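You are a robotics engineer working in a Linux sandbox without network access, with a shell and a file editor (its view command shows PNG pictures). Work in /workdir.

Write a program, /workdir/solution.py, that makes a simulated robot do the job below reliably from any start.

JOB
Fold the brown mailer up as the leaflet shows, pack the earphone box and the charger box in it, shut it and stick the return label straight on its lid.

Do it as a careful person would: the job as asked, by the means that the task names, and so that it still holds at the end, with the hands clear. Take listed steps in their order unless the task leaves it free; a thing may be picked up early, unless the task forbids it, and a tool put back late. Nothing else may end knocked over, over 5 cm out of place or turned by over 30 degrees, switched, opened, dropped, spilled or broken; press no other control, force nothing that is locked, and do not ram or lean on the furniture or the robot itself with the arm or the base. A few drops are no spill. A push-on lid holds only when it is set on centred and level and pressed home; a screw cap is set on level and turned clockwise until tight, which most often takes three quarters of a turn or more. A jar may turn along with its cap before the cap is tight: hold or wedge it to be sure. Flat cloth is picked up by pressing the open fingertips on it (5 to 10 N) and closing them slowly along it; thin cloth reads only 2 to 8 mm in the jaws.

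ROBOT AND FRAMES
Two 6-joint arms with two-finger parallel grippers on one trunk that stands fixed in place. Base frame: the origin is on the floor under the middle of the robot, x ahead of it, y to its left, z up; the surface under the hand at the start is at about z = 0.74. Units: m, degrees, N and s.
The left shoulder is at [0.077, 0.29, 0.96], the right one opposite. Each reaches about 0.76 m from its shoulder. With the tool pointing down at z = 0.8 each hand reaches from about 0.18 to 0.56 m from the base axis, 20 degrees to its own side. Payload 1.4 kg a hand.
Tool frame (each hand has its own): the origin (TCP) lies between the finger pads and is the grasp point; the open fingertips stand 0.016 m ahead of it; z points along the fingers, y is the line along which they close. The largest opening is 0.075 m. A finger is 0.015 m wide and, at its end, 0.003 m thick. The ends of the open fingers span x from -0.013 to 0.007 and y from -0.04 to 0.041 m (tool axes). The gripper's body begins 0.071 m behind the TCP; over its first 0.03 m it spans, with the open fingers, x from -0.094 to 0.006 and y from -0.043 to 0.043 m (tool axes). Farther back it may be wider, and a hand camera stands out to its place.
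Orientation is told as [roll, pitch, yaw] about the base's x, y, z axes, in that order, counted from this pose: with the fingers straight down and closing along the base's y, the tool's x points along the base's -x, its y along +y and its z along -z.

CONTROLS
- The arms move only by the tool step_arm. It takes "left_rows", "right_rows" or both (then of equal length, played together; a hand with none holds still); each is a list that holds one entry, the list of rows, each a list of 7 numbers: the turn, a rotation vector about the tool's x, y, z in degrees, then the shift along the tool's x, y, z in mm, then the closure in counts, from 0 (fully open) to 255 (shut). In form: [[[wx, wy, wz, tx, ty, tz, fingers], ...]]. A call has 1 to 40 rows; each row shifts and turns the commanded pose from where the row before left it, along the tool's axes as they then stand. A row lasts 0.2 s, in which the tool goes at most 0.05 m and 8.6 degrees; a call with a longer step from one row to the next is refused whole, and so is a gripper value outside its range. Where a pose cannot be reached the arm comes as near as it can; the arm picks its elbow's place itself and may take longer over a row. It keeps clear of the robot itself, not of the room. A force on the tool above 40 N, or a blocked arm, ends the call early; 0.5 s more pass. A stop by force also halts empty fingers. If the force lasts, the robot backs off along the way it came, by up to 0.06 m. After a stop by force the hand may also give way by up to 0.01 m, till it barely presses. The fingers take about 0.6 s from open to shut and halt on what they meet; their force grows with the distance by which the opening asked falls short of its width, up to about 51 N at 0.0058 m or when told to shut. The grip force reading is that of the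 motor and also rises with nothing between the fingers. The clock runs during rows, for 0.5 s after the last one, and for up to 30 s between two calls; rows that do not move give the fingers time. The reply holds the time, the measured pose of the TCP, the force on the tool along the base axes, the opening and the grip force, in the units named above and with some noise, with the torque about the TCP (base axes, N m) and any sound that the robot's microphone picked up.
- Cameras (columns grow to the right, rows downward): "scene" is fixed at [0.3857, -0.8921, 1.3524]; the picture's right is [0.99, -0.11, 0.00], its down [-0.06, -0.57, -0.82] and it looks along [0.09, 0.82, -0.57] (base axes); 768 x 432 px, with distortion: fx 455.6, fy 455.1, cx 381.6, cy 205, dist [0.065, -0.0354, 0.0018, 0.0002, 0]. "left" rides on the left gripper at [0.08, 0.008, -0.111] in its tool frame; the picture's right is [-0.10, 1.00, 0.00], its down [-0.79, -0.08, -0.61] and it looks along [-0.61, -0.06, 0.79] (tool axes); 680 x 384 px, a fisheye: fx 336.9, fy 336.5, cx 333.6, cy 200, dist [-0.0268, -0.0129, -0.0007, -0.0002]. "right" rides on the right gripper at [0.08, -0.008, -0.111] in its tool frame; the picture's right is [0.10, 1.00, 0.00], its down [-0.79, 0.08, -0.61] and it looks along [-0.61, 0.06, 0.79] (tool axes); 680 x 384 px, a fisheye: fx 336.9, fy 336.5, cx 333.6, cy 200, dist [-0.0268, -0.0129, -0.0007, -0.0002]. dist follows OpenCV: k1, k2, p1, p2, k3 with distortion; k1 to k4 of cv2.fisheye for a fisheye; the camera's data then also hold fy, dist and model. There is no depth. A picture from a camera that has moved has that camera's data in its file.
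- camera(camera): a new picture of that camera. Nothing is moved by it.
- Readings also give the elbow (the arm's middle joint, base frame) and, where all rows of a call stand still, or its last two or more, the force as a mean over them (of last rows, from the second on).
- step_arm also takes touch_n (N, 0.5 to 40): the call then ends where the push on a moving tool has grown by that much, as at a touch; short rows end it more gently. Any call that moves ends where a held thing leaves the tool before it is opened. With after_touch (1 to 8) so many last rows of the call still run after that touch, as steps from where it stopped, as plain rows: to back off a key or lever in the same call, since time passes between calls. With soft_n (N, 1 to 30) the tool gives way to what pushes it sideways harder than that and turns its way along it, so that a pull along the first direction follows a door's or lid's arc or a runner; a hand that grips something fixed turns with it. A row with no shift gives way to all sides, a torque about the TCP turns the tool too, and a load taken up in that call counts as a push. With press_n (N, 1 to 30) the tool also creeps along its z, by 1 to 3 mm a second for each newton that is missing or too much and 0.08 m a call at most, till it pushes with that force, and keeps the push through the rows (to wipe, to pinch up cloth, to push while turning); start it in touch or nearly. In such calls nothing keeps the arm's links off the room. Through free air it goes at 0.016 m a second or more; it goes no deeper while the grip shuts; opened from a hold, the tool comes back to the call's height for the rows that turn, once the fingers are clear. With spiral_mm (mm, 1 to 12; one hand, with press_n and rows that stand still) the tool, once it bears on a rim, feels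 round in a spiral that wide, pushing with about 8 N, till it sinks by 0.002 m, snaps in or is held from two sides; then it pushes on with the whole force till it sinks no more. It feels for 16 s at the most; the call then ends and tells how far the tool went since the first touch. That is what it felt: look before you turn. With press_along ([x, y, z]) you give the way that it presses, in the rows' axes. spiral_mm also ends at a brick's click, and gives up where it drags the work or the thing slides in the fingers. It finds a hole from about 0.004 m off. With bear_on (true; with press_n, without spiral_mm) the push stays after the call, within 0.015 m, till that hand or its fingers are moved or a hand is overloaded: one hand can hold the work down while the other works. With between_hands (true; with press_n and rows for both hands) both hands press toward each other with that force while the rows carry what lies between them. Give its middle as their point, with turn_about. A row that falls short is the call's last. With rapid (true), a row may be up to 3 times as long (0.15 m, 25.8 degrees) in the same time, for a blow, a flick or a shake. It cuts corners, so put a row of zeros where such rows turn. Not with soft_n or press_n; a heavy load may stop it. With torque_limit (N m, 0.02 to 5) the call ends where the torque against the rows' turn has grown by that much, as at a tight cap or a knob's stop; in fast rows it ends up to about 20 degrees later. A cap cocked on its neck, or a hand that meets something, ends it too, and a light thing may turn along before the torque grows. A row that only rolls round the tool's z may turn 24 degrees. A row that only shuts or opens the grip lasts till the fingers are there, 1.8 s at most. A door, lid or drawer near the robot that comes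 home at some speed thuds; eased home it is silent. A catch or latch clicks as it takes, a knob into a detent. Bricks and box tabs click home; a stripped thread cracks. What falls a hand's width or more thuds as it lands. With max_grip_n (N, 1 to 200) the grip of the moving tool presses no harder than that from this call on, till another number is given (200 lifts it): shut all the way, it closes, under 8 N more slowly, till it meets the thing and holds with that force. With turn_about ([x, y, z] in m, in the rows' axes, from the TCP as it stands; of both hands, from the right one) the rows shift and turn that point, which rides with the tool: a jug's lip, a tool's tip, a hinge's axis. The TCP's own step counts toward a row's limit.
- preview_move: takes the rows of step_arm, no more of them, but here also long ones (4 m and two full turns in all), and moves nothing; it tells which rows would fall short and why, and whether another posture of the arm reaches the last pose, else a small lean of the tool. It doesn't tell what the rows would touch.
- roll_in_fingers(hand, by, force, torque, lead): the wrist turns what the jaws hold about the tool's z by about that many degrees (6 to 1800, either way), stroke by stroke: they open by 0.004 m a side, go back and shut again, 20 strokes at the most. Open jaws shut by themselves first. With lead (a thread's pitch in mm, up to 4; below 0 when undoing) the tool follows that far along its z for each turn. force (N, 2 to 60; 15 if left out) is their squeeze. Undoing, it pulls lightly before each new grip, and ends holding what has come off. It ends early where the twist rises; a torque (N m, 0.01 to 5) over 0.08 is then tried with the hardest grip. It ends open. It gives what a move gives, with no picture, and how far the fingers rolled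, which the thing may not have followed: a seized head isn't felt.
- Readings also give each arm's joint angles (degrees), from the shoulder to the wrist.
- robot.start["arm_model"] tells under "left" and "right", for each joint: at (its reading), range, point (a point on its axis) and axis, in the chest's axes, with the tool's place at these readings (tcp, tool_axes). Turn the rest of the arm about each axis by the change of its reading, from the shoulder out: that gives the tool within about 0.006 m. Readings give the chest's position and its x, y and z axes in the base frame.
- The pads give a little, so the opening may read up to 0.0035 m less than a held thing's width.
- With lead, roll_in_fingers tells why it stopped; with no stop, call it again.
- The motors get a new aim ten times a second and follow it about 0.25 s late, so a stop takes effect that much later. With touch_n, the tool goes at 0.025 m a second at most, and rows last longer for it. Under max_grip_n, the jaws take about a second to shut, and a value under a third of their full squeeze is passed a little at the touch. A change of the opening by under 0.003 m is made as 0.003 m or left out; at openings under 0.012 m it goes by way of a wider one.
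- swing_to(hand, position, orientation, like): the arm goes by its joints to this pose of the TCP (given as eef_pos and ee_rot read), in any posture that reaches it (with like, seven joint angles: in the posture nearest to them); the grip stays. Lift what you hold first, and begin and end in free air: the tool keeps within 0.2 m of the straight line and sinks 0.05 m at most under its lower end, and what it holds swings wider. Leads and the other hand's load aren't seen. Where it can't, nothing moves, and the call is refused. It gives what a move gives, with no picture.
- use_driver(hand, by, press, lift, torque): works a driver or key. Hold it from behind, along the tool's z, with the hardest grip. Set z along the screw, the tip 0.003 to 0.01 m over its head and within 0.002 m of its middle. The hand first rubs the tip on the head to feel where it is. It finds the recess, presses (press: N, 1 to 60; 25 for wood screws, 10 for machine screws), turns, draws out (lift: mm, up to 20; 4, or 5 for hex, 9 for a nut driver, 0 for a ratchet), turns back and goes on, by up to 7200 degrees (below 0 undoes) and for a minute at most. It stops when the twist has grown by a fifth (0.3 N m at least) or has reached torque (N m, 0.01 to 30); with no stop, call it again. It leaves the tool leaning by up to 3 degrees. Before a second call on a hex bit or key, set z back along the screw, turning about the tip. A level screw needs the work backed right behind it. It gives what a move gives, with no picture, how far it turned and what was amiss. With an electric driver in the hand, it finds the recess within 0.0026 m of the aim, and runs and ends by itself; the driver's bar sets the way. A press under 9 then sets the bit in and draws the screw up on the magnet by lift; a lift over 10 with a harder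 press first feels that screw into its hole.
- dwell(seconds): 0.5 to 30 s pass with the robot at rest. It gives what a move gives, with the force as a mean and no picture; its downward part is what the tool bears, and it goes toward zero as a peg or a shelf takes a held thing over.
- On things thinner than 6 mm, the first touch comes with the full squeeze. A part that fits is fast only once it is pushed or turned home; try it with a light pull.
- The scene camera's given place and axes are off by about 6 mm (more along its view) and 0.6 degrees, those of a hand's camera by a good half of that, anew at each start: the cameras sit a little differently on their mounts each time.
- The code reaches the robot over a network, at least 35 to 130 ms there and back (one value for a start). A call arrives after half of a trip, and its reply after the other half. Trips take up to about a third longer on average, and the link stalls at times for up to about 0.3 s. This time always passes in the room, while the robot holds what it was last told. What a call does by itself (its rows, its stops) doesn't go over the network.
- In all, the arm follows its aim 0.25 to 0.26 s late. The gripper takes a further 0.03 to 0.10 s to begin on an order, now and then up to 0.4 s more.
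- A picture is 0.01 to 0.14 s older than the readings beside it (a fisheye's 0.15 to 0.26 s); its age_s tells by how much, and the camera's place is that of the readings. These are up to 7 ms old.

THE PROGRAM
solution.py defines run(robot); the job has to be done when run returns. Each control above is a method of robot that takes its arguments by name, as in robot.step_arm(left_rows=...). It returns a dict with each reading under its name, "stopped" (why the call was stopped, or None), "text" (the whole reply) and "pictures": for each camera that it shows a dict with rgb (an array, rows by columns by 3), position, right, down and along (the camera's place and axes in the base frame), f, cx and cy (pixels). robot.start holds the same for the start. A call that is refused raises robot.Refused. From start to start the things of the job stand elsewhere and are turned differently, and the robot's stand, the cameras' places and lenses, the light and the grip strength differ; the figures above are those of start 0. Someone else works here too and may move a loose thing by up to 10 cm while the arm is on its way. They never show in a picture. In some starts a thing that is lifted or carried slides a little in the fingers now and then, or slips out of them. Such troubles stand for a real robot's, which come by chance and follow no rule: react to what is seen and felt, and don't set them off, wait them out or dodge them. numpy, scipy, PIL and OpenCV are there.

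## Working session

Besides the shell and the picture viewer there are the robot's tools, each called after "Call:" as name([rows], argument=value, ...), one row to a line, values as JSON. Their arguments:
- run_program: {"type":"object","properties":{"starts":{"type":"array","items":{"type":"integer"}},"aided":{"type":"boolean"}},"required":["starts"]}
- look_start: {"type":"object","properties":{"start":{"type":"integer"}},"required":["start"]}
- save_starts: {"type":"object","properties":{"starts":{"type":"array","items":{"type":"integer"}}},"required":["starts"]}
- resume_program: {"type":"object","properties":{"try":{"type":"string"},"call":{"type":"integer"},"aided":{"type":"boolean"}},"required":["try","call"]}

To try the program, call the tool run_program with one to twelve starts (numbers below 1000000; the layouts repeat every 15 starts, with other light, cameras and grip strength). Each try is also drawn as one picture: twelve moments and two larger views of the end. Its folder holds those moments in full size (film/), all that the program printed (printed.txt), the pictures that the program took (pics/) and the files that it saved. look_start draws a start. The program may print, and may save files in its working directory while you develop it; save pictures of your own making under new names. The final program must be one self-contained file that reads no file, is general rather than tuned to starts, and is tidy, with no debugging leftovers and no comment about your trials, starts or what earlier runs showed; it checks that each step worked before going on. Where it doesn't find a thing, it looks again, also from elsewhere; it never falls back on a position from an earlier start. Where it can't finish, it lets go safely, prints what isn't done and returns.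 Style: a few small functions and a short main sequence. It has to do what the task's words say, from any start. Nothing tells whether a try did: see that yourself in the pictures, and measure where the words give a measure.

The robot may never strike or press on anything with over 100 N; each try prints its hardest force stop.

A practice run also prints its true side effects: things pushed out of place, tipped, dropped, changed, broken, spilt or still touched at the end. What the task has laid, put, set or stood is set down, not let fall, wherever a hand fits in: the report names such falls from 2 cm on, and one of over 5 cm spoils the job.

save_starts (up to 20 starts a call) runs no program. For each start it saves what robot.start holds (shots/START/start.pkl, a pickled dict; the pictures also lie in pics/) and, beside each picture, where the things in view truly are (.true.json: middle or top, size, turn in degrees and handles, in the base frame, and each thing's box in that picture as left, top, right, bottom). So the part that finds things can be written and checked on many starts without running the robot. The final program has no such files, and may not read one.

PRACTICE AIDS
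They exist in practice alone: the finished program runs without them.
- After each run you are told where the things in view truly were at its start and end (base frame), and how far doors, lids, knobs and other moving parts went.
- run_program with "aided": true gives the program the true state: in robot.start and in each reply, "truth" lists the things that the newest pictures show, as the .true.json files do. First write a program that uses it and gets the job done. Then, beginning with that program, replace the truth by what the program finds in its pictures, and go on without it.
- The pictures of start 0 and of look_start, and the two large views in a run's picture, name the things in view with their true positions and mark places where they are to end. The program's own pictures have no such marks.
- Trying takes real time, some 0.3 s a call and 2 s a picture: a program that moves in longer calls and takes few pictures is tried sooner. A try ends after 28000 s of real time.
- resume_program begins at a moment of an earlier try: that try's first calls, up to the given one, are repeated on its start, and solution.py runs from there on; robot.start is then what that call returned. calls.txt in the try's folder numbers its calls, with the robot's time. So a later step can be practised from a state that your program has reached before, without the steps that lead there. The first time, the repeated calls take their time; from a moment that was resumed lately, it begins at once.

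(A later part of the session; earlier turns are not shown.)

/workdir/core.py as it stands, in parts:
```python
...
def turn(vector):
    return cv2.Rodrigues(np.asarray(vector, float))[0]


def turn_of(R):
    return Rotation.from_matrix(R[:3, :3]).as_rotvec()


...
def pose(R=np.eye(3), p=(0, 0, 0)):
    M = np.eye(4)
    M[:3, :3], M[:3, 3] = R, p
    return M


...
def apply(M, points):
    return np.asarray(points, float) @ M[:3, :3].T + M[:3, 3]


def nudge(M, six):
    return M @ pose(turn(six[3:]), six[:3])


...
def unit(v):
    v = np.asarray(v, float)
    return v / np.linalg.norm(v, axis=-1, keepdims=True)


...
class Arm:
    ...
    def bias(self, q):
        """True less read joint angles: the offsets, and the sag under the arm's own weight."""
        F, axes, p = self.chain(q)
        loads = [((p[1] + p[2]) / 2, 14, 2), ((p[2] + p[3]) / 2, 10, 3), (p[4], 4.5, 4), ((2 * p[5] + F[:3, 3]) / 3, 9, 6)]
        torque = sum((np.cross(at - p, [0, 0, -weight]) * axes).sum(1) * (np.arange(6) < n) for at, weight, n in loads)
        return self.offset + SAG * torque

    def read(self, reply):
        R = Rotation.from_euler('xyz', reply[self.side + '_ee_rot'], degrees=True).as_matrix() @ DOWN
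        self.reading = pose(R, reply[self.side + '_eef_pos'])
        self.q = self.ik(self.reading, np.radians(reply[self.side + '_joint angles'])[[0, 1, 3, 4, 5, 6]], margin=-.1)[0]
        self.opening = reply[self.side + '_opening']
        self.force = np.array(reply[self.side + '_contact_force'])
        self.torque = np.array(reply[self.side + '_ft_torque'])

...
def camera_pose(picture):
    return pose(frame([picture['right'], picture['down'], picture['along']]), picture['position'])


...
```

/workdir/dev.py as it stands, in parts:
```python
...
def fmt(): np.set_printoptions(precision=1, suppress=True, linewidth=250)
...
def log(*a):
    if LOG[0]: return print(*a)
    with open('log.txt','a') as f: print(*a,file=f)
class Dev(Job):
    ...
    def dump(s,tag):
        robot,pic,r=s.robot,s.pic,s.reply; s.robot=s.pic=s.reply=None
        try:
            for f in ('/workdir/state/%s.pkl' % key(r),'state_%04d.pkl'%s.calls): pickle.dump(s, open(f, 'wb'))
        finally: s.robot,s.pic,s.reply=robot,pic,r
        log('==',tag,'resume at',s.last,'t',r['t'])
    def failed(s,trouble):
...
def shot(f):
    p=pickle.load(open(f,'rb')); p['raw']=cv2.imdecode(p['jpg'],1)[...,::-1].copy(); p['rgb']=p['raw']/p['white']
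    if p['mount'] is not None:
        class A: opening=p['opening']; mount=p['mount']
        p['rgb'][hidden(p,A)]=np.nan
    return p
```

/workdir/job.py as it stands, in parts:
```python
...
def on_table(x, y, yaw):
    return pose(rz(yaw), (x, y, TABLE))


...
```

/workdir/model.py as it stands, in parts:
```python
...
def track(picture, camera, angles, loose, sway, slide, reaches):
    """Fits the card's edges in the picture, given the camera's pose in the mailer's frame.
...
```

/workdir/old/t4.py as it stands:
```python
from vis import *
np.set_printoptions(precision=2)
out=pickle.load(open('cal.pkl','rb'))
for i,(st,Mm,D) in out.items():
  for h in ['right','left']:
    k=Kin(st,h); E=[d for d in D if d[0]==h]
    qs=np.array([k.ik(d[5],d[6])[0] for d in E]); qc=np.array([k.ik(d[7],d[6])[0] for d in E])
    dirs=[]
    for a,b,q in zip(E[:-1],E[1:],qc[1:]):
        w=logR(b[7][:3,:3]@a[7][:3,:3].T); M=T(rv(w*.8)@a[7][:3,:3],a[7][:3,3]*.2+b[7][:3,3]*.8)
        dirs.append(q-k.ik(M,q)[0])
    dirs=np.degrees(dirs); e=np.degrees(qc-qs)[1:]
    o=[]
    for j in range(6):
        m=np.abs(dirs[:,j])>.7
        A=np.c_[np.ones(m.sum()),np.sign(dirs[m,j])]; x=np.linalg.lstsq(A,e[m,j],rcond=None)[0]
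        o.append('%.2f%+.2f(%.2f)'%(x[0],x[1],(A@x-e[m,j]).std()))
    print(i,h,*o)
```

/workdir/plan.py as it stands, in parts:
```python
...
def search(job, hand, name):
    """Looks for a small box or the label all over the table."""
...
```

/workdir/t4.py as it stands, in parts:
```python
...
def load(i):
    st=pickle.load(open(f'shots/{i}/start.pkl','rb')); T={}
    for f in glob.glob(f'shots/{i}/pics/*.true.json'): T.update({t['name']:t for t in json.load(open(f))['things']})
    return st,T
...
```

```bash
cd /workdir && cut -c1-210 runs/075_start215/log.txt | sed 's/resume at/@/'
```

```text
  31 sights right 9 9 [-0.1  2.9  0.6]
  60 sights left 9 9 [-0.3 -2.4  1.6]
  60 calibrated [1.2 1.5 1.7 0.9 1.2 1.3 3.6 1.2 0.6 0.9 1.4 1.6 1.4 3.4 2.1 1.6 1.2 1.4] [ 538.7 -333.7] 27.315547869958948 true [ 533. -334.] 27.0 [-0.7 -1.   0.1 -1.7 -0.8  1.1] [-0.8 -0.3 -1.3 -1.2 -1.9 -0.
== DONE find the blank (cpu 7) @ 60 t 72.9
  74 near 0.67 [ 347. -100.] 180.0
  74 left 0.74 [470. 212.] 90.0
  74 right 0.59 [ 470. -510.] -90.0
  74 leaflet 0.77 [ 856. -100.] 0.0
  74 things [('earphone box', '0.95', array([479.,  34.]), -174), ('charger box', '0.81', array([559., 110.]), -156), ('label', '0.72', array([657., 107.]), -112)]
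== DONE find the other things (cpu 2) @ 73 t 92.3
  74 best pose [ 410. -180.] -95 cost 38 now 463 room -17 @10 clear 10 support -1 free 106
  74 best pose [ 440. -180.] -105 cost 0 now 429 room 21 @2 clear 51 support 14 free 76
  74 best pose [ 430. -100.] -100 cost 15 now 387 room -1 @15 clear 18 support 11 free 138
  74 gap charger box -10
  74 park charger box (0, 25) [600. 160.] -110 cost 5
  77 find charger box 0.89 [561. 112.] -160 is [560. 105. 750.] yaw -70.0 tilt 0 z [0.74, 0.76]
  81 find charger box 0.88 [561. 112.] -160 is [560. 105. 750.] yaw -70.0 tilt 0 z [0.74, 0.76]
gripped  83 l tip [-224.4  402.4   -0.7] goal [-226.1  399.6    3. ] F [1.  1.2 0.4] op 45.5
set down 85 l tip [-273.2  420.6    6.9] goal [-271.5  420.8    3. ] F [1.5 0.1 6.1] op 45.5
  87 gap earphone box -18
  87 park earphone box (0, 12) [440. 140.] -170 cost 7
  90 find earphone box 0.95 [479.  34.] -174 is [476.  34. 749.] yaw 94.0 tilt 0 z [0.74, 0.758]
  93 find earphone box 0.95 [479.  35.] -174 is [476.  34. 749.] yaw 94.0 tilt 0 z [0.74, 0.758]
gripped  95 l tip [-119.8  370.9   -0.2] goal [-121.3  368.     3. ] F [ 1.2 -0.3  1. ] op 48.8
set down 97 l tip [-132.1  482.2   -0. ] goal [-133.9  479.5    3. ] F [ 0.6 -0.3  5. ] op 48.8
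look 103 r  194 0.96 d [-0.7  1.1  2.6] box [ 541. -333.] 28 true [ 533. -334.] 27.0 
  103 spots [  0. 265.   0. -90.] cost 0
  106 stroke to [ 493.5 -307.9] -8
look 108 r  95 0.91 d [-8.2  7.  -0.8] box [ 500. -317.] 4 true [ 495. -317.] 4.0 
  109 spots [  0. 265.   0. -90.] cost 0
  112 stroke to [ 460.9 -278.2] -34
look 114 r  123 0.86 d [-8.4  6.3 -1.6] box [ 465. -287.] -22 true [ 458. -289.] -22.0 
  115 spots [-60. 180. 190.   0.] cost 0
  118 stroke to [ 433.7 -240.4] -59
look 120 r  127 0.97 d [-16.3  -8.7   2.9] box [ 439. -266.] -47 true [ 434. -264.] -47.0 
  121 spots [  0.  90. 190.   0.] cost 12
  IK SHORT 122 2.5 [('l', array([49., 79., 11., 45., 91., -1.])), ('r', array([-11.,  45.,  68.,  43.,  92.,   1.]))]
  IK SHORT 124 4.5 [('l', array([48., 93.,  3., 43., 91., -1.])), ('r', array([-12.,  41., 100.,  32.,  92.,   1.]))]
  124 stroke to [ 414.8 -197.6] -85
look 126 r  112 0.80 d [-29.3 -34.2  -2.2] box [ 417. -231.] -65 true [ 411. -231.] -65.0 
  IK SHORT 127 5.0 [('l', array([48., 84.,  3., 55., 91., -1.])), ('r', array([-12.,  30.,  90.,  52.,  92.,   1.]))]
  127 spots [  0.  90. 190.   0.] cost 8
  130 stroke to [ 410. -180.] -95
look 132 r  57 0.46 d [-26.4 -32.5  -1. ] box [ 406. -209.] -77 true [ 402. -211.] -76.0 
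  133 spots [-125.    0.  190.    0.] cost 0
  136 stroke to [ 410. -180.] -95
look 138 r  122 0.93 d [-5.3 -9.3  1. ] box [ 411. -189.] -90 true [ 405. -189.] -91.0 
  139 stroke to [ 410. -180.] -95
look 141 r  119 0.84 d [1.8 5.5 0.1] box [ 409. -180.] -96 true [ 404. -179.] -96.0 
== DONE lay the blank out (cpu 10) @ 142 t 207.2
look 146 l  248 0.88 d [-0.5 -2.3 -0.6] box [ 409. -179.] -96 true [ 404. -179.] -96.0 
look 150 r  98 0.50 d [-0.  -1.   0.2] box [ 409. -180.] -96 true [ 404. -179.] -96.0 
look 153 r  103 0.53 d [-0.1 -0.3 -0.4] box [ 409. -180.] -95 true [ 404. -179.] -96.0 
edge     157 r tip [108.6 119.9  -4.6] goal [111.  119.9   0.2] F [ 0.3 -3.4 28.2] op 63.0
top      158 r tip [108.5  95.8  42.4] goal [110.9  98.8  49. ] F [ 0.5  0.4 16.8] op 60.0
look 164 r  144 0.64 d [-0.6  0.4 -1.6] box [ 410. -181.] -96 true [ 404. -179.] -96.0 back 16(16)
== DONE crease the back wall (cpu 1) @ 163 t 241.9
look 167 r  66 0.55 d [ 5.1 -0.9  0. ] box [ 411. -177.] -96 true [ 404. -179.] -96.0 
look 170 r  59 0.64 d [ 1.4 -0.2  0.5] box [ 411. -177.] -96 true [ 404. -179.] -96.0 
edge     174 r tip [  45.2 -127.1   -5.3] goal [  45.  -122.4    0.1] F [ 1.6 -0.4 27.3] op 65.5
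  IK SHORT 175 4.0 [('r', array([ 18.,  60.,  76.,  87.,  75., -72.]))]
top      175 r tip [  46.  -101.8   42.3] goal [  44.9 -101.9   47.8] F [ 2.3 -3.2 16.7] op 63.3
  IK SHORT 176 2.2 [('r', array([ 22.,  44., 100.,  61.,  81., -65.]))]
look 181 r  144 0.66 d [-7.3  1.5  0.4] box [ 410. -182.] -96 true [ 404. -179.] -97.0 front 19(17)
== DONE crease the front wall (cpu 1) @ 180 t 267.6
look 184 r  111 0.66 d [8.1 1.1 1.1] box [ 409. -174.] -97 true [ 404. -179.] -97.0 front 18(17)
bite     185 r tip [ -21.1 -115.5    7.6] goal [ -20.  -120.4    8.3] F [ 0.9 -4.1  1.4] op 75.0
over 31 8.1 192 r tip [-18.6  -0.8  20.5] goal [-20.   -5.8  27.5] F [ 1.2 -1.8 29. ] op 75.0
  ANG  193 ([0.41, -0.18, 0.741], -95.0, 0) back=16 front=156 Lfronte=-51 Rfronte=-51
look 197 r  141 0.68 d [ -7.  -12.3   0.1] box [ 418. -181.] -95 true [ 410. -180.] -95.0 front 90(91) Rfronte -34(-33) Lfronte -30(-33)
== DONE stand the front wall up (cpu 1) @ 196 t 291.9
look 200 r  107 0.77 d [-2.5  3.2 -0.1] box [ 414. -183.] -95 true [ 410. -180.] -95.0 back 15(16)
  IK SHORT 201 7.4 [('r', array([-7., 81., 12., 66., 64.,  7.]))]
look 204 r  68 0.75 d [ 2.5  1.5 -4.4] box [ 413. -183.] -95 true [ 410. -180.] -95.0 back 16(16)
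  IK SHORT 205 7.0 [('r', array([-7., 83., 18., 63., 64.,  6.]))]
bite     205 r tip [ 90.2 220.8  28.2] goal [ 89.9 219.5  26.1] F [1.5 0.4 1.4] op 0.0
  IK SHORT 206 7.7 [('r', array([-0., 41., 98., 40., 67.,  5.]))]
over 16 2.5 207 r tip [46.7  1.1 38.5] goal [45.   8.7 32.6] F [ 0.7  3.3 18.2] op 0.0
  ANG  208 ([0.405, -0.18, 0.741], -96.0, 0) back=146 front=91 Lbacke=-20 lid=2 Rbacke=-20 Rfronte=-32
look 212 r  136 0.76 d [ 0.4  4.9 -1.6] box [ 409. -180.] -96 true [ 405. -180.] -96.0 back 78(?) lid 4(?) front 92(?)
== DONE stand the back wall up (cpu 2) @ 211 t 320.4
look 215 r  128 0.72 d [-1.8  0.2  0.4] box [ 409. -181.] -96 true [ 405. -180.] -96.0 back 78(?) front 92(?)
  ANG ear 218 ([0.405, -0.18, 0.742], -96.0, 0) back=66 Lbacke=-8 Rbacke=159
  ANG ear 222  front=82 Lfronte=-32 Rbacke=81 Rfronte=171
look 226 r  133 0.66 d [1.9 1.6 0.2] box [ 407. -179.] -96 true [ 405. -180.] -96.0 back 64(?) front 84(?) Rfronte 80(88) Rbacke 80(81)
  ANG ears 227  Rfronte=88
== DONE turn the right ears in (cpu 1) @ 225 t 348.7
look 230 r  165 0.63 d [ 3.1 -2.9 -0.1] box [ 412. -176.] -96 true [ 405. -180.] -96.0 
look 235 l  103 0.77 d [ 4.4  0.6 -0.2] box [ 408. -180.] -97 true [ 405. -180.] -96.0 back 65(?) front 82(?)
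  ANG ear 238 ([0.407, -0.18, 0.742], -97.0, 0) back=55 Lbacke=150
  ANG ear 242  back=57 Lbacke=77 Lfronte=167
look 246 l  130 0.76 d [ 2.7 -1.7  1.2] box [ 410. -184.] -96 true [ 407. -180.] -97.0 back 54(?) front 83(?) Lfronte 80(87) Lbacke 81(77)
  ANG ears 247  Lfronte=87
== DONE turn the left ears in (cpu 2) @ 245 t 385.8
  249 best pose [ 440. -180.] -105 cost 0 now 40 room 21 @2 clear 19 support 14 free 43
  250 spots [-215.  -10.  215.  -10.] cost 0
  253 stroke to [ 440. -180.] -105
look 255 r  54 0.46 d [ 8.4 -2.7  1.2] box [ 431. -170.] -101 true [ 422. -175.] -101.0 
  256 stroke to [ 440. -180.] -105
look 258 r  55 0.47 d [-0.9  0.  -0.2] box [ 435. -178.] -103 true [ 425. -182.] -103.0 
  259 stroke to [ 440. -180.] -105
look 261 r  58 0.48 d [ 0.9  6.6 -0.2] box [ 435. -178.] -105 true [ 425. -181.] -105.0 
look 266 r  110 0.70 d [-3.4  9.7 -1.1] box [ 424. -178.] -104 true [ 425. -181.] -105.0 back 57(62) front 90(84)
look 273 r  377 0.71 d [ 6.6 12.3  0.1] box [ 412. -170.] -103 true [ 413. -177.] -104.0 back 59(64) front 93(90)
pinch    275 r tip [ 75.9  68.6 132.8] goal [ 77.   70.3 134.9] F [ 0.9  4.  -0.4] op 2.3
look 278 l  118 0.61 d [ 0.3  8.5 -0.7] box [ 404. -168.] -104 true [ 402. -169.] -103.0 back 81(83)
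  ANG tilt 280 ([0.405, -0.173, 0.782], -103.0, 16) back=68 lid=-0
half     283 l tip [163.6  -2.5  95.1] goal [169.5  -6.3  86.6] F [ 0.4 -0.2 -0.9] op 0.0
  ANG  284 ([0.404, -0.175, 0.741], -103.0, 0) back=83 Linner=9 Louter=43 Ltop=10 lid=2
span     286 l tip [89.6 -9.7 56.9] goal [95.  -6.1 54.9] F [ 2.4 -1.3  0.7] op 63.5
  ANG  287  front=89 Lbacke=90 Lfronte=90 Linner=12 Louter=90 Ltop=42
astride  292 l tip [89.1 -6.4 45.4] goal [95. -6. 42.] F [ 3.5 -4.3  5.5] op 49.7
  ANG  293  back=91 Linner=19 Ltop=99
astride  296 l tip [91.8 -0.3 29.1] goal [95. -6. 20.] F [-0.2  2.1  1.7] op 26.2
  ANG  297 ([0.404, -0.175, 0.741], -104.0, 0) Linner=58
squeeze  299 l tip [92.8 -0.5 30.7] goal [95.5 -6.  22. ] F [-2.3  1.2 -1.6] op 8.5
  ANG  300 ([0.404, -0.174, 0.742], -104.0, 0) Linner=106 Ltop=75
press    302 l tip [93.5 -2.8 27. ] goal [95.5 -6.  20. ] F [ 0.1 -1.7 13.6] op 9.2
  ANG  303 ([0.404, -0.174, 0.741], -104.0, 0) 
  NOTE 304 466.4 ['heard: click, click']
press    304 l tip [94.3 -4.1 24. ] goal [95.5 -6.  20. ] F [-0.8 -0.7 16. ] op 9.4
  ANG  305  Linner=99 Ltop=82
== DONE fold the left side (cpu 6) @ 310 t 475.6
look 313 r  124 0.60 d [-4.  -4.2 -0.5] box [ 407. -172.] -104 true [ 403. -172.] -104.0 back 86(91)
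  ANG tilt 315 ([0.4, -0.166, 0.793], -103.0, 3) lid=-1
half     318 r tip [164.9  -8.3  88.3] goal [169.2  -6.5  86.7] F [ 2.1  0.5 -1.5] op 0.0
  ANG  319 ([0.405, -0.165, 0.742], -103.0, 0) Rinner=9 Router=40 Rtop=10
span     321 r tip [ 89.4 -12.   53.3] goal [95. -6. 55.] F [2.  1.7 1.4] op 63.7
  ANG  322  Rbacke=90 Rinner=12 Router=90 Rtop=41
astride  326 r tip [83.9 -8.1 40.6] goal [95. -6. 42.] F [ 0.5 -1.   2.3] op 49.9
  ANG  327 ([0.406, -0.165, 0.741], -103.0, 0) Rinner=20 Rtop=100
astride  330 r tip [86.1 -5.1 19.7] goal [95. -6. 20.] F [-2.4  0.5 -0.7] op 24.6
  ANG  331  Rinner=64 Rtop=98
squeeze  333 r tip [87.8 -4.7 22.7] goal [95.5 -6.  22. ] F [-3.2  0.8 -1.9] op 8.5
  ANG  334 ([0.405, -0.167, 0.741], -103.0, 0) Rinner=110 Rtop=70
  NOTE 336 504.3 ['heard: click, click']
press    336 r tip [88.  -8.  19.3] goal [95.5 -6.  20. ] F [-2.2 -2.6 14.9] op 9.4
  ANG  337 ([0.405, -0.168, 0.741], -103.0, 0) Rinner=99 Rtop=81
== DONE fold the right side (cpu 1) @ 340 t 509.8
look 343 r  101 0.59 d [ 1.3 -6.3 -2.2] box [ 414. -173.] -104 true [ 409. -172.] -104.0 lid -1(-1)
  344 best pose [ 430. -100.] -100 cost 15 now 62 room -1 @15 clear 18 support 11 free 93
look 349 l  118 0.73 d [0.1 8.  0.3] box [424. -99.] -99 true [ 421. -103.] -100.0 lid -1(-1)
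== DONE bring the mailer round (cpu 3) @ 348 t 523.7
  349 pack earphone box [ 0.  49.4] [440. 140.] -170
  352 find earphone box 0.93 [437. 140.] -169 is [434. 137. 749.] yaw 100.0 tilt 0 z [0.74, 0.758]
  355 find earphone box 0.93 [437. 138.] -170 is [434. 137. 749.] yaw 100.0 tilt 0 z [0.74, 0.758]
gripped  357 l tip [248.5 -30.3   2.7] goal [249.5 -30.3   3.9] F [-0.2  1.   0.8] op 48.8
look 360 l  134 0.84 d [ 4.5 -3.1  0.2] box [ 428. -105.] -100 true [ 421. -103.] -100.0 lid -1(-1)
  362 in hand earphone box 0.71 [-0.3 -2.9  1.1] 2.2 is [ 410. -127.  845.] yaw 171.0 tilt 0 z [0.836, 0.854] true [ 421. -103.] -100.0
set down 363 l tip [-29.  -15.    5.7] goal [-31.  -11.1   6. ] F [ 3.2 -2.4  4.4] op 48.8
  368 packed earphone box 0.68 [ 55.2  69.7  56.8 -18.2   6.8 -19.2   5.2  68.8] is [ 416. -135.  752.] yaw 171.0 tilt 0 z [0.743, 0.761] true [ 420. -104.] -100.0
!! FAILED 368 the earphone box does not lie in the mailer ['pack:340', 'require:85']
  ANG failed 371 ([0.42, -0.104, 0.741], -100.0, 0) back=89 Linner=97
== failure @ 367 t 549.3
  IK SHORT 374 5.3 [('l', array([ 56.,  56.,  28.,  77., 108.,  41.]))]
GAVE UP pack the earphone box the earphone box does not lie in the mailer
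```

```bash
cd /workdir && cut -c1-210 runs/075_start219/log.txt | sed 's/resume at/@/' | grep -v "^astride\|^span\|^half"
```

```text
  30 sights right 9 9 [ 4.3  1.5 -1.4]
  58 sights left 9 9 [-2.4  0.3 -4.6]
  58 calibrated [0.9 1.6 0.9 0.9 1.1 2.5 1.3 0.9 2.2 1.1 2.5 2.8 1.4 2.5 1.7 1.6 1.5 1.1] [ 348.8 -125.4] -65.4074052566179 true [ 342. -126.] -66.0 [ 0.5 -0.1 -1.7 -1.3  2.6  3.6] [ 0.4 -0.9 -0.6 -2.3  0.6 -1.
== DONE find the blank (cpu 8) @ 58 t 80.3
  84 near 0.81 [ 197. -100.] 180.0
  84 left 0.98 [470. 269.] 90.0
  84 right 0.73 [ 470. -459.] -90.0
  84 leaflet 0.67 [ 642.8 -109.1] -3.0000000000000004
  84 things [('earphone box', '0.94', array([233., 217.]), -8), ('charger box', '0.81', array([420., 143.]), -31), ('label', '0.44', array([525., 160.]), -102)]
== DONE find the other things (cpu 5) @ 83 t 114.7
  84 best pose [ 340. -200.] -90 cost 27 now 83 room -7 @21 clear 17 support 87 free 1
  84 best pose [ 400. -120.] -95 cost 0 now 91 room 20 @2 clear 30 support 139 free 24
  84 best pose [350. -20.] -95 cost 0 now 136 room 19 @3 clear 20 support 89 free 88
  84 gap earphone box 36
  84 gap charger box -20
  84 park charger box (180, 0) [340. 200.] 10 cost 5
  87 find charger box 0.90 [422. 144.] -31 is [411. 144. 750.] yaw -121.0 tilt 0 z [0.74, 0.76]
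  90 find charger box 0.91 [422. 144.] -31 is [411. 144. 750.] yaw -121.0 tilt 0 z [0.74, 0.76]
gripped  92 l tip [224.6 188.1   0.4] goal [222.4 190.2   3. ] F [ 0.3 -0.5  1.4] op 45.6
set down 94 l tip [315.4 128.6   1.4] goal [313.1 130.9   3. ] F [ 1.3 -1.1  4.4] op 45.6
look 100 r  216 0.97 d [ 1.7 -0.2 -0.8] box [ 348. -123.] -66 true [ 342. -126.] -66.0 
  100 spots [-190.    0.  190.    0.] cost 0
  103 stroke to [ 317.6 -190.5] -87
look 105 r  142 0.97 d [  3.4 -30.9   0.5] box [ 334. -171.] -79 true [ 325. -168.] -79.0 
  106 spots [-190.    0.  190.    0.] cost 0
  109 stroke to [ 340. -200.] -90
look 111 r  139 0.88 d [-0.6 -5.2  0.2] box [ 341. -196.] -88 true [ 332. -194.] -88.0 
  112 stroke to [ 340. -200.] -90
look 114 r  140 0.92 d [-1.4  2.1 -0.3] box [ 341. -201.] -91 true [ 332. -198.] -91.0 
== DONE lay the blank out (cpu 7) @ 115 t 172.4
look 118 l  273 0.97 d [-2.3 -0.1 -1.6] box [ 342. -198.] -90 true [ 332. -198.] -91.0 
look 122 r  158 0.78 d [1.1 3.2 1.1] box [ 339. -198.] -90 true [ 332. -198.] -91.0 
look 125 r  171 0.86 d [ 0.1 -0.7 -0.5] box [ 339. -198.] -90 true [ 332. -198.] -91.0 
edge     129 r tip [110.5 120.3  -1.6] goal [111.  117.9   0.3] F [ 0.7 -0.9 29.2] op 58.9
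top      130 r tip [112.   95.4  45. ] goal [110.9  98.6  48.5] F [ 2.5  0.6 16.8] op 58.6
look 136 r  178 0.74 d [-1.3  2.   0.3] box [ 339. -200.] -91 true [ 331. -198.] -91.0 back 12(12)
== DONE crease the back wall (cpu 1) @ 135 t 207.6
look 139 r  96 0.73 d [ 5.6 -0.9 -1. ] box [ 339. -195.] -91 true [ 331. -198.] -91.0 
look 143 r  77 0.77 d [ 1.4 -2.  -1.5] box [ 339. -195.] -91 true [ 331. -198.] -91.0 
  NOTE 146 218.3 ["right hand out of reach, approached as far as the arm can: row 4 (row 4: the arm would meet the robot's body; short by 0.007 m and 1.0 degrees)"]
  NOTE 147 219.7 ["right hand out of reach, approached as far as the arm can: row 1 (row 1: the arm would meet the robot's body; short by 0.031 m and 7.0 degrees)"]
edge     147 r tip [  47.1 -123.1   -0.9] goal [  45.  -120.7    0.2] F [ 0.1 -0.1 12.6] op 62.1
  NOTE 148 220.7 ["right hand out of reach, approached as far as the arm can: row 2 (row 2: the arm would meet the robot's body; short by 0.006 m and 3.0 degrees)"]
top      148 r tip [  47.2 -123.6    2.6] goal [ 45.  -99.8  50.2] F [ 0.9 -2.5 24. ] op 62.1
DESYNC   153 r tip [133.9  -6.5 106. ] goal [130.   -0.4 109.8] F [-0.9 -0.  -0.4] op 71.8
look 155 r  180 0.75 d [-7.8  9.8  5.2] box [ 338. -200.] -90 true [ 331. -198.] -91.0 front 14(?)
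== DONE crease the front wall (cpu 1) @ 154 t 230.0
look 158 r  141 0.81 d [4.8 0.6 0.1] box [ 337. -195.] -91 true [ 331. -198.] -91.0 front 14(15)
bite     159 r tip [ -20.5 -117.2    3.6] goal [ -20.  -121.5    4.7] F [ 1.3 -4.6  1.7] op 75.0
over 31 6.7 166 r tip [-18.8   0.6  22.3] goal [-20.   -6.3  28.6] F [ 0.6 -3.4 25.9] op 74.9
  ANG  167 ([0.339, -0.199, 0.741], -89.0, 0) back=13 front=157 Lfronte=-55 Rfronte=-55
look 171 r  131 0.60 d [ -6.3 -11.3  -0.8] box [ 345. -200.] -89 true [ 339. -199.] -89.0 front 93(92) Rfronte -34(-33) Lfronte -30(-33)
== DONE stand the front wall up (cpu 1) @ 170 t 255.5
look 174 r  93 0.65 d [-0.7  0.1 -0.8] box [ 346. -202.] -89 true [ 339. -199.] -89.0 back 12(?)
look 177 r  68 0.71 d [ 3.5 -0.8  0.1] box [ 346. -201.] -89 true [ 339. -199.] -89.0 back 12(13)
bite     178 r tip [ 90.7 220.8  11.4] goal [ 90.  222.5  16. ] F [1.4 5.  1. ] op 0.0
over 16 2.8 180 r tip [48.2  0.2 37.7] goal [45.   8.7 32.6] F [ 2.3  2.4 20.7] op 0.0
  ANG  181 ([0.336, -0.199, 0.741], -90.0, 0) back=146 front=92 Lbacke=-20 lid=2 Rbacke=-20 Rfronte=-33
look 185 r  147 0.79 d [-0.7  5.5  0.3] box [ 342. -199.] -89 true [ 336. -199.] -90.0 back 78(?) lid 3(?) front 93(?)
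== DONE stand the back wall up (cpu 2) @ 184 t 283.2
look 188 r  135 0.76 d [-1.6  0.3 -0.1] box [ 343. -201.] -89 true [ 336. -199.] -90.0 back 79(?) front 93(?)
  ANG ear 191 ([0.336, -0.199, 0.742], -90.0, 0) back=68 Lfronte=-33 Rbacke=152
  ANG ear 195  front=81 Lbacke=-8 Rbacke=79 Rfronte=172
look 199 r  156 0.76 d [4.3 1.6 0.6] box [ 341. -197.] -89 true [ 336. -199.] -90.0 back 66(?) front 83(?) Rfronte 80(89) Rbacke 80(79)
  ANG ears 200  Rfronte=89
== DONE turn the right ears in (cpu 1) @ 198 t 312.1
look 203 r  189 0.72 d [ 0.5 -1.6 -0.3] box [ 342. -196.] -89 true [ 336. -199.] -90.0 
look 208 l  97 0.79 d [ 2.9 -1.8  0.4] box [ 343. -198.] -90 true [ 336. -199.] -90.0 back 67(?) front 80(?)
  ANG ear 211 ([0.337, -0.199, 0.742], -90.0, 0) back=55 Lbacke=140
  ANG ear 215  back=57 front=83 Lbacke=72 Lfronte=159
look 219 l  129 0.78 d [ 2.5 -1.3  0.4] box [ 345. -201.] -89 true [ 337. -199.] -90.0 back 55(?) front 84(?) Lfronte 80(83) Lbacke 81(72)
  ANG ears 220  Lfronte=83
== DONE turn the left ears in (cpu 2) @ 218 t 349.9
  222 best pose [ 400. -120.] -95 cost 0 now 39 room 20 @2 clear 20 support 139 free 25
  223 spots [-215.  -10.  215.  -10.] cost 0
  226 stroke to [ 400. -120.] -95
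look 228 r  77 0.71 d [-14.2   3.6  -0.2] box [ 383. -146.] -93 true [ 372. -146.] -93.0 
  229 stroke to [ 400. -120.] -95
look 231 r  84 0.69 d [-6.   2.2  0. ] box [ 386. -130.] -92 true [ 375. -131.] -92.0 
  232 stroke to [ 400. -120.] -95
look 234 r  89 0.65 d [-0.1 -0.4 -0.1] box [ 391. -122.] -92 true [ 380. -123.] -92.0 
  235 spots [-215.  -10.  215.  -10.] cost 0
  238 stroke to [ 400. -120.] -95
look 240 r  77 0.65 d [-2.  -0.5 -0.3] box [ 396. -121.] -94 true [ 386. -121.] -94.0 
  241 stroke to [ 400. -120.] -95
look 243 r  76 0.65 d [-0.1 -0.1  0.1] box [ 399. -120.] -95 true [ 389. -119.] -95.0 
look 248 r  92 0.57 d [ 2.  12.1 -1. ] box [ 387. -118.] -95 true [ 389. -119.] -95.0 back 60(65) front 91(83)
look 255 r  355 0.68 d [12.  13.3  3.3] box [ 376. -104.] -95 true [ 379. -117.] -95.0 back 61(66) front 90(90)
look 258 r  182 0.56 d [-2.4 -3.8  0.2] box [ 379. -106.] -95 true [ 379. -117.] -95.0 back 62(66) front 90(90)
pinch    260 r tip [ 76.3  70.1 134.3] goal [ 77.   70.4 134.9] F [ 2.1  2.7 -0.6] op 2.2
look 263 l  125 0.60 d [ 2.7 -4.5  0.9] box [ 378. -110.] -96 true [ 372. -111.] -95.0 back 81(84)
  ANG tilt 265 ([0.375, -0.116, 0.78], -94.0, 17) back=69 lid=-0
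  ANG  269 ([0.379, -0.117, 0.742], -95.0, 0) back=82 Lbacke=77 Linner=9 Louter=41 Ltop=10 lid=3
  ANG  272 ([0.378, -0.115, 0.741], -95.0, 0) front=87 Lbacke=90 Lfronte=90 Linner=12 Louter=90 Ltop=43
  ANG  278 ([0.378, -0.116, 0.741], -95.0, 0) back=91 Linner=21 Ltop=99
  ANG  282  Linner=72 Ltop=88
squeeze  284 l tip [88.7 -0.8 28.4] goal [95.5 -6.  22. ] F [-4.9  1.7  0.4] op 8.5
  ANG  285 ([0.378, -0.116, 0.741], -96.0, 0) Linner=110 Ltop=70
press    287 l tip [89.3 -3.1 25.4] goal [95.5 -6.  20. ] F [-1.1 -0.4 13. ] op 9.1
  ANG  288  Linner=106 Ltop=74
  NOTE 289 448.7 ['heard: click, click']
press    289 l tip [90.8 -3.9 22.3] goal [95.5 -6.  20. ] F [-0.9 -1.9 16.6] op 9.6
  ANG  290  Linner=99 Ltop=81
== DONE fold the left side (cpu 8) @ 295 t 457.8
look 298 r  152 0.71 d [-2.7 -2.8 -2.9] box [ 382. -112.] -96 true [ 376. -111.] -96.0 back 86(90)
  ANG tilt 300 ([0.373, -0.105, 0.795], -96.0, 3) lid=-1
  ANG  304 ([0.376, -0.102, 0.742], -96.0, 1) Rinner=9 Router=39 Rtop=10
  ANG  307 ([0.376, -0.102, 0.742], -96.0, 0) Rbacke=90 Rinner=11 Router=90 Rtop=38
  ANG  312 ([0.377, -0.103, 0.742], -96.0, 0) Rinner=22 Rtop=99
  ANG  316 ([0.377, -0.103, 0.741], -96.0, 0) Rinner=61
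squeeze  318 r tip [87.  -1.5 26.4] goal [95.5 -6.  22. ] F [-4.8  1.2 -1.3] op 8.6
  ANG  319 ([0.377, -0.106, 0.741], -96.0, 0) Rinner=106 Rtop=74
  NOTE 321 487.6 ['heard: click, click']
press    321 r tip [87.9 -3.2 22.9] goal [95.5 -6.  20. ] F [-0.7 -2.7 15.5] op 9.4
  ANG  322  Rinner=100 Rtop=81
== DONE fold the right side (cpu 1) @ 325 t 493.4
look 328 r  104 0.62 d [ 4.6 -1.9  2.9] box [ 387. -110.] -97 true [ 378. -108.] -97.0 lid -2(-1)
  329 best pose [350. -20.] -95 cost 0 now 33 room 19 @3 clear 20 support 89 free 71
look 334 l  90 0.55 d [-1.4  1.6  0.7] box [349. -19.] -95 true [339. -20.] -95.0 lid -2(-1)
== DONE bring the mailer round (cpu 4) @ 333 t 508.3
  334 pack earphone box [17.9  1. ] [233. 217.] 172
  NOTE 335 514.2 ["stopped in row 21 (left hand): the arm was blocked (arm near the robot's body); the commanded pose is now the measured one"]
!! FAILED 335 a move was stopped ['pack:323', 'take_box:272', 'go:140', 'move:37', 'move:130', 'require:85']
  ANG failed 338 ([0.339, -0.02, 0.741], -95.0, 0) back=89 front=89 Linner=97
== failure @ 335 t 514.2
GAVE UP pack the earphone box a move was stopped
```

```bash
cd /workdir
cat t4.py | head -20; head -c 1500 runs/075_start219/calls.txt; ls runs/075_start219 | head -20; ls runs/073* -d; ls runs/073_start210 | head
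```

```text
import pickle,json,glob
from model import *
np.set_printoptions(precision=3,suppress=True,linewidth=200)
def load(i):
    st=pickle.load(open(f'shots/{i}/start.pkl','rb')); T={}
    for f in glob.glob(f'shots/{i}/pics/*.true.json'): T.update({t['name']:t for t in json.load(open(f))['things']})
    return st,T
IDS=list(range(15))+list(range(105,125))
if __name__=='__main__':
  rng=np.random.default_rng(0)
  for i in IDS:
    st,T=load(i); m=T['brown mailer']; M=pose(rz(m['yaw']),m['centre']); out=[]
    for c in ('scene','left','right'):
        p=st['pictures'][c]; C=camera_pose(p); im=cv2.GaussianBlur(p['rgb'].astype(np.float32),(0,0),1.5)
        def col(P):
            v=sample(im,project(p,C,P)[:,None])[:,0]; v=v[np.isfinite(v[:,0])&(v.sum(1)>25)]
            return v
        card=col(apply(M,rng.uniform([-.07,-.08,0],[.07,.2,0],(300,3))))
        tab=col(rng.uniform([.36,-.38,.74],[.62,.15,.74],(900,3))); tab=tab[(tab[:,0]-tab[:,2])/tab.sum(1)<.04]
        if len(card)<20 or len(tab)<20: out.append(' '*30); continue
1 0.2 s camera
2 2.6 s step_arm
3 4.0 s step_arm
4 4.9 s step_arm
5 5.0 s camera
6 7.2 s step_arm
7 8.0 s step_arm
8 8.2 s camera
9 10.0 s step_arm
10 10.8 s step_arm
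11 11.0 s camera
12 14.7 s step_arm
13 15.5 s step_arm
14 15.7 s camera
15 19.6 s step_arm
16 20.5 s step_arm
17 20.6 s camera
18 24.6 s step_arm
19 25.4 s step_arm
20 25.6 s camera
21 29.2 s step_arm
22 30.1 s step_arm
23 30.2 s camera
24 33.9 s step_arm
25 34.7 s step_arm
26 34.9 s camera
27 37.4 s step_arm
28 38.2 s step_arm
29 38.4 s camera
30 40.5 s step_arm
31 42.9 s step_arm
32 43.8 s step_arm
33 43.9 s camera
34 46.6 s step_arm
35 47.4 s step_arm
36 47.5 s camera
37 49.2 s step_arm
38 50.1 s step_arm
39 50.2 s camera
40 53.8 s step_arm
41 54.7 s step_arm
42 54.8 s camera
43 58.8 s step_arm
44 59.7 s step_arm
45 59.8 s camera
46 63.9 s step_arm
47 64.8 s step_arm
48 64.9 s camera
49 68.8 s step_arm
50 69.6 s step_arm
51 69.8 s camera
52 73.5 s step_arm
53 74.3 s step_arm
54 74.5 s camera
55 76.8 s step_arm
56 77.6 s step_arm
57 77.7 s camera
58 80.3 s step_arm
59 83.8 s step_arm
60 84.6 s step_arm
61 84.8 s camera
62 87.9 s step_arm
63 88.7 s step_arm
64 88.9 s camera
65 92.2 s step_arm
66 93.0 s step_arm
67 93.2 s camera
68 96.8 s step_arm
69 97.7 s step_arm
70 97.8 s camera
71 100.0 s step_arm
72 100.9 s step_arm
73 101.0 s camera
74 103.3 s step_arm
75 104.2 s step_arm
76 104.3 s camera
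77 106.7 s step_arm
78 107.5 s step_arm
79 107.7 s camera
80 110.8 s step_arm
81 111.6 s step_arm
82 111.8 s camera
8calls.txt
film
film.png
log.txt
look_0100.jpg
look_0105.jpg
look_0111.jpg
look_0114.jpg
look_0118.jpg
look_0122.jpg
look_0125.jpg
look_0136.jpg
look_0139.jpg
look_0143.jpg
look_0155.jpg
look_0158.jpg
look_0171.jpg
look_0174.jpg
look_0177.jpg
look_0185.jpg
runs/073_start0
runs/073_start110
runs/073_start111
runs/073_start112
runs/073_start114
runs/073_start116ls: cannot access 'runs/073_start210': No such file or directory
```

```bash
cd /workdir && ls runs/073_start110 | head -8; ls -d runs/073* runs/074*; cat > t12.py <<'E'
# dataset of (read q, camera pose in the world by truth) from calibration shots
from dev import *
from t4 import load
import re
fmt(); out={}
for d in sorted(glob.glob('runs/07[5-9]_start*')+glob.glob('runs/08*_start*')):
    i=int(d.split('start')[1]); L=open(d+'/log.txt').read()
    m=re.search(r'DONE find the blank.*at (\d+)',L)
    if not m: continue
    last=int(m[1]); s=pickle.load(open(d+'/state_%04d.pkl'%last,'rb')); rows=[]; T={}
    shots=[shot(f) for f in sorted(glob.glob(d+'/shot_*.pkl')) if int(f[-8:-4])<=last]
    for p in shots: T.update(p['truth'])
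    if 'brown mailer' not in T: continue
    P={'front wall':(0,-89.7),'back wall':(0,90),'lid':(0,178.5),'right inner wall':(200,0),'left inner wall':(-200,0),'right outer wall':(126.8,0),'left outer wall':(-126.8,0),'right wall top':(163.7,0),'left wall top':(-163.7,0)}
    A=np.array([v for k,v in P.items() if 'brown mailer '+k in T]+[(0,0)])*MM; B=np.array([T['brown mailer '+k]['centre'][:2] for k in P if 'brown mailer '+k in T]+[T['brown mailer']['centre'][:2]])
    a,b=A-A.mean(0),B-B.mean(0); yaw=np.degrees(np.arctan2((a[:,0]*b[:,1]-a[:,1]*b[:,0]).sum(),(a*b).sum())); box=on_table(*(B.mean(0)-rz(yaw)[:2,:2]@A.mean(0)),yaw)
    for p in shots:
        if p['name']=='scene' or p['t']<3.5: continue
        h=getattr(s,p['name']); reading=camera_pose(p)@inv(h.given_mount); q=h.ik(reading,h.q0+[0,.5,0,0,0,0],margin=-.1)
        if q[1]>.001: print('ik',q[1]); continue
        q=q[0]; C=h.fk(q+h.bias(q))@h.mount
        seen,_,_,n,sh=track(p,inv(s.box)@C,{},{},(20,4),(1,1),(12,8,5,4,4))
        if n>80 and sh>.5: rows.append((p['name'],q,box@seen))
    out[i]=(s.left,s.right,rows); print(i,len(rows),box[:2,3]*1000,yaw)
pickle.dump(out,open('/tmp/cal.pkl','wb'))
E
python3 t12.py; cat > t13.py <<'E'
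from dev import *
fmt(); np.set_printoptions(precision=2); D=pickle.load(open('/tmp/cal.pkl','rb')); O=[]
for i,(L,R,rows) in D.items():
    for h in (R,L):
        rr=[(q,C) for n,q,C in rows if n==h.side]; m0=pose(p=h.shift)@h.given_mount; h0=h.offset.copy(); h.offset=np.zeros(6)
        def miss(x):
            out=[]
            for q,C in rr:
                E=inv(C)@h.fk(q+h.bias(q)+x[:6])@nudge(m0,x[6:12]); out+=[*(apply(E,(0,0,.15))-(0,0,.15))/MM,*np.degrees(turn_of(E))*3]
            return np.r_[out,x/np.r_[[.04]*6+[.0005]*3+[.005]*3]]
        f=least_squares(miss,np.zeros(12),loss='soft_l1',f_scale=2,x_scale=.01)
        print(i,h.side[0],np.degrees(f.x[:6]),f.x[6:9]*1000,np.degrees(f.x[9:]),'rms',np.sqrt((f.fun[:-12].reshape(-1,6)**2).mean(0)),'was',np.degrees(h0)); O.append(np.degrees(f.x[:6]))
print(np.mean(O,0),np.std(O,0))
E
python3 t13.py
```

```text
calls.txt
film
film.png
log.txt
look_0051.jpg
look_0056.jpg
look_0059.jpg
look_0064.jpg
runs/073_start0
runs/073_start110
runs/073_start111
runs/073_start112
runs/073_start114
runs/073_start116
runs/074_start210
runs/074_start212
runs/074_start215
runs/074_start218
runs/074_start219
210 18 [ 408.4 -188.7] -163.054784753196
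212 18 [ 476.6 -172.3] -175.6899848162344
215 18 [ 533.2 -333.7] 27.1292692468475
218 18 [ 346.1 -118.9] -90.51232104758957
219 18 [ 341.6 -126. ] -65.61497727770075
210 r [ 0.27  0.77 -2.34  1.41 -0.64 -2.82] [0.04 0.29 0.36] [ 0.08 -0.25 -0.29] rms [2.   1.82 1.23 1.7  1.12 0.67] was [-1.03 -0.24 -0.9   1.08 -0.5  -3.13]
210 l [ 0.1  -0.66 -0.41 -1.05 -0.1   0.12] [ 0.47 -0.36 -1.22] [ 0.08  0.43 -0.17] rms [0.72 1.39 1.78 0.73 0.95 0.82] was [ 0.8  -0.29 -0.98 -0.92 -0.11  0.08]
212 r [ 0.03  0.47 -2.08  1.39  0.64  1.49] [-0.06  0.41  1.37] [-0.03 -0.03  0.06] rms [1.31 3.11 2.16 1.7  1.32 1.13] was [ 0.13 -0.27 -0.81  1.02  0.91  1.8 ]
212 l [ 0.44 -0.22 -1.49  1.33  2.01 -0.44] [-0.05  0.2   0.4 ] [-0.28  0.49  0.43] rms [1.7  1.86 2.33 0.5  0.91 0.74] was [ 0.56 -0.57 -0.61  0.9   1.91 -0.73]
215 r [-0.9  -1.33  0.21 -1.71 -1.96 -0.24] [ 0.48  0.1  -0.74] [-0.3   0.14 -0.31] rms [1.09 3.18 2.45 1.29 0.99 0.72] was [-0.78 -0.3  -1.33 -1.2  -1.87 -0.52]
215 l [-0.34 -1.21  0.59 -1.94 -0.86  0.77] [ 0.64 -0.75  0.6 ] [-0.11  0.4  -0.28] rms [1.04 1.6  2.76 0.83 0.66 0.62] was [-0.7  -1.    0.12 -1.74 -0.79  1.1 ]
218 r [-0.66 -2.71  2.25 -3.89 -2.44 -2.26] [ 0.39  0.47 -1.65] [-0.37  0.12 -0.3 ] rms [1.81 1.93 1.67 1.1  0.97 0.72] was [-0.4  -1.12 -0.28 -3.08 -2.33 -2.46]
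218 l [ 0.07 -1.14  0.14 -1.61 -0.08 -1.25] [-0.9  -0.21 -0.4 ] [ 0.1  -0.31  0.53] rms [1.29 1.84 1.37 0.94 0.79 0.69] was [-0.53 -0.23 -1.42 -1.12  0.   -1.88]
219 r [ 0.55 -2.1   1.33 -2.9   0.45 -0.89] [ 0.3   0.16 -0.89] [-0.25 -0.06 -0.4 ] rms [1.63 1.35 0.7  0.74 0.62 0.66] was [ 0.45 -0.92 -0.57 -2.31  0.56 -1.23]
219 l [ 1.04 -0.76 -0.57 -1.56  2.52  3.78] [ 0.19 -1.05 -0.71] [-0.24  0.28 -0.05] rms [1.87 1.15 1.54 1.34 0.75 0.88] was [ 0.54 -0.12 -1.66 -1.3   2.63  3.6 ]
[ 0.06 -0.89 -0.24 -1.05 -0.05 -0.17] [0.55 1.01 1.39 1.76 1.48 1.8 ]
```

```bash
cd /workdir && cat > t13.py <<'E'
from dev import *
fmt(); np.set_printoptions(precision=1); D=pickle.load(open('/tmp/cal.pkl','rb'))
def model(h,q,x):
    P=h.points.copy(); T=h.tool.copy()
    a=unit(P[2]-P[1])*x[15]; b=unit(P[3]-P[2])*x[16]
    h.points=P+np.outer([0,0,1,1,1,1],a)+np.outer([0,0,0,1,1,1],b); h.tool=pose(p=a+b)@T
    M=pose(turn(x[17:20]),x[12:15]+P[0]-turn(x[17:20])@P[0])@h.fk(q+h.bias(q)*(1+x[20])+x[:6]+x[21:27]*(q-np.array([0,.8,1.3,1,1.5,0]))); h.points,h.tool=P,T
    return M
for name,sd in (('none',[1e-6]*15),('base',[.01]*3+[1e-6]*12),('len',[1e-6]*3+[.01]*2+[1e-6]*10),('tilt',[1e-6]*5+[.02]*3+[1e-6]*7),('sag',[1e-6]*8+[2]+[1e-6]*6),('gain',[1e-6]*9+[.02]*6)):
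  O=[];Rs=[]
  for i,(L,R,rows) in D.items():
    for h in (R,L):
        rr=[(q,C) for n,q,C in rows if n==h.side]; m0=pose(p=h.shift)@h.given_mount; h.offset=np.zeros(6)
        def miss(x):
            out=[]
            for q,C in rr:
                E=inv(C)@model(h,q,x)@nudge(m0,x[6:12]); out+=[*(apply(E,(0,0,.15))-(0,0,.15))/MM,*np.degrees(turn_of(E))*3]
            return np.r_[out,x/np.r_[[.04]*6+[.0005]*3+[.005]*3,sd]]
        f=least_squares(miss,np.zeros(27),x_scale=np.r_[[.01]*12,sd],ftol=1e-3)
        Rs.append(f.fun[:-27].reshape(-1,6)); O.append(np.r_[np.degrees(f.x[:6]),(f.x[12:]*np.r_[[1000]*5,[57.3]*3,1,[100]*6])[np.array(sd)>1e-5]])
  print(name,np.sqrt((np.concatenate(Rs)**2).mean(0)).round(2).tolist(),'\n mean',np.mean(O,0),'sd',np.std(O,0))
  if name in('base','len'): print(np.array(O)[:,6:].T)
E
python3 t13.py
```

```text
none [1.49, 2.0, 1.83, 1.17, 0.93, 0.8] 
 mean [ 0.1 -0.9 -0.2 -1.1 -0.1 -0.2] sd [0.6 1.  1.4 1.7 1.5 1.8]
base [1.2, 1.75, 1.54, 1.07, 0.93, 0.71] 
 mean [-0.3 -0.5 -0.7 -1.  -0.  -0.6 -3.3 -0.5  1. ] sd [0.5 0.7 0.5 1.3 1.5 1.9 4.5 3.2 4.1]
[[ 5.4 -5.6  2.   0.  -7.4 -0.3 -9.5 -5.7 -6.6 -5.5]
 [ 3.2 -1.6 -3.5 -7.1  2.2 -0.4  1.9 -0.2  3.4 -2.6]
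 [ 0.5  2.4  1.3  3.3  0.6 -9.5 -1.   7.1  1.1  4.6]]
len [1.42, 1.78, 1.7, 1.15, 0.93, 0.8] 
 mean [ 0.1 -0.5 -0.7 -1.  -0.1 -0.2 -0.4 -2.1] sd [0.6 0.5 0.5 1.4 1.5 1.8 2.3 3.2]
[[ 1.3  0.1  1.4  2.9 -0.9 -5.  -3.5  1.2 -1.8  0.8]
 [ 3.3 -1.8  0.4  1.7 -5.5  0.2 -6.7 -3.9 -5.7 -3.2]]
tilt [1.47, 1.87, 1.73, 1.13, 0.89, 0.68] 
 mean [ 0.  -0.4 -0.3 -1.1 -0.3 -0.2  0.  -0.6 -0. ] sd [0.4 1.3 1.4 1.7 1.4 1.8 0.4 0.5 0.1]
sag [1.5, 1.94, 1.83, 1.11, 0.94, 0.83] 
 mean [ 0.1 -0.7  0.2 -1.1 -0.1 -0.2 -0.4] sd [0.6 1.  1.5 1.7 1.5 1.8 0.3]
gain [1.22, 1.7, 1.61, 1.07, 1.01, 0.86] 
 mean [ 0.  -0.9 -0.1 -1.2 -0.  -0.2  0.4  0.5 -0.2 -0.   0.3  0. ] sd [0.6 1.1 1.5 1.7 1.5 1.8 0.9 0.9 0.7 0.8 0.5 0.2]
```

```bash
cd /workdir && cat > t13.py <<'E'
from dev import *
fmt(); np.set_printoptions(precision=1); D=pickle.load(open('/tmp/cal.pkl','rb'))
for i,(L,R,rows) in D.items():
    for h in (R,L):
        rr=[(q,C) for n,q,C in rows if n==h.side]; h.offset=np.zeros(6)
        def miss(x):
            out=[]
            for q,C in rr:
                E=inv(C)@h.fk(q+h.bias(q)+x[:6])@pose(p=x[6:9])@nudge(h.given_mount,np.r_[0,0,0,x[9:12]]); out+=[*(apply(E,(0,0,.15))-(0,0,.15))/MM,*np.degrees(turn_of(E))*3]
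            return np.r_[out,x/np.r_[[.04]*6+[.006]*3+[.005]*3]]
        f=least_squares(miss,np.zeros(12),x_scale=.01,ftol=1e-4)
        print(i,h.side[0],np.degrees(f.x[:6]),'mount',f.x[6:9]*1000,'tips',h.shift*1000,np.degrees(f.x[9:]),'rms',np.sqrt((f.fun[:-12].reshape(-1,6)**2).mean(0)))
E
python3 t13.py
```

```text
210 r [ 0.2  0.5 -2.   1.2 -0.7 -2.9] mount [-1.  -3.8  2.2] tips [ 0.4 -4.   2. ] [ 0.2 -0.3 -0.2] rms [2.  1.7 1.2 1.6 1.1 0.8]
210 l [ 0.2 -0.5 -0.6 -1.  -0.1  0.6] mount [ 2.5 -0.9 -3.3] tips [ 1.  -3.2 -2. ] [0.  0.2 0.1] rms [0.6 1.5 1.4 0.7 1.  0.9]
212 r [-0.   0.3 -1.8  1.1  0.6  1.5] mount [-3.7 -3.8  8.8] tips [-1.9 -3.9  7.1] [0.  0.  0.1] rms [1.2 3.1 2.1 1.7 1.3 1.1]
212 l [ 0.4 -0.4 -1.3  1.2  2.  -0.5] mount [ 4.   3.2 -3.9] tips [ 4.8  3.1 -4.4] [-0.2  0.5  0.4] rms [1.6 1.8 2.3 0.5 1.  0.8]
215 r [-1.  -1.1  0.5 -2.3 -2.1 -0.6] mount [ 0.3  5.2 -1.8] tips [-0.1  2.9  0.6] [-0.3 -0.1 -0.1] rms [0.8 2.9 2.6 1.3 0.9 0.7]
215 l [-0.2 -1.6  0.3 -1.3 -0.8  1.3] mount [0.8 0.9 6.6] tips [-0.3 -2.4  1.6] [-0.2  0.1  0. ] rms [1.  1.8 1.6 0.9 0.6 0.7]
218 r [-0.7 -2.5  2.8 -4.6 -2.5 -2.5] mount [-1.   3.1 -9.3] tips [-0.6  1.6 -4.2] [-0.3 -0.1 -0.1] rms [1.5 1.9 1.1 1.1 1.  0.7]
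218 l [-0.  -1.1  0.1 -1.6 -0.2 -1.9] mount [-1.3 -4.7  3. ] tips [-2.2 -1.9  3.6] [0.1 0.1 0.1] rms [1.3 1.7 1.3 1.  0.8 0.6]
219 r [ 0.5 -1.9  1.5 -3.2  0.4 -1.2] mount [ 4.4  2.7 -3.9] tips [ 4.3  1.5 -1.4] [-0.2 -0.2 -0.2] rms [1.4 1.4 0.6 0.8 0.6 0.6]
219 l [ 1.  -0.6 -1.1 -1.2  2.5  3.9] mount [ 0.5  1.6 -3.9] tips [-2.4  0.3 -4.6] [-0.4  0.2  0.1] rms [1.4 1.  1.7 1.2 0.8 0.9]
```

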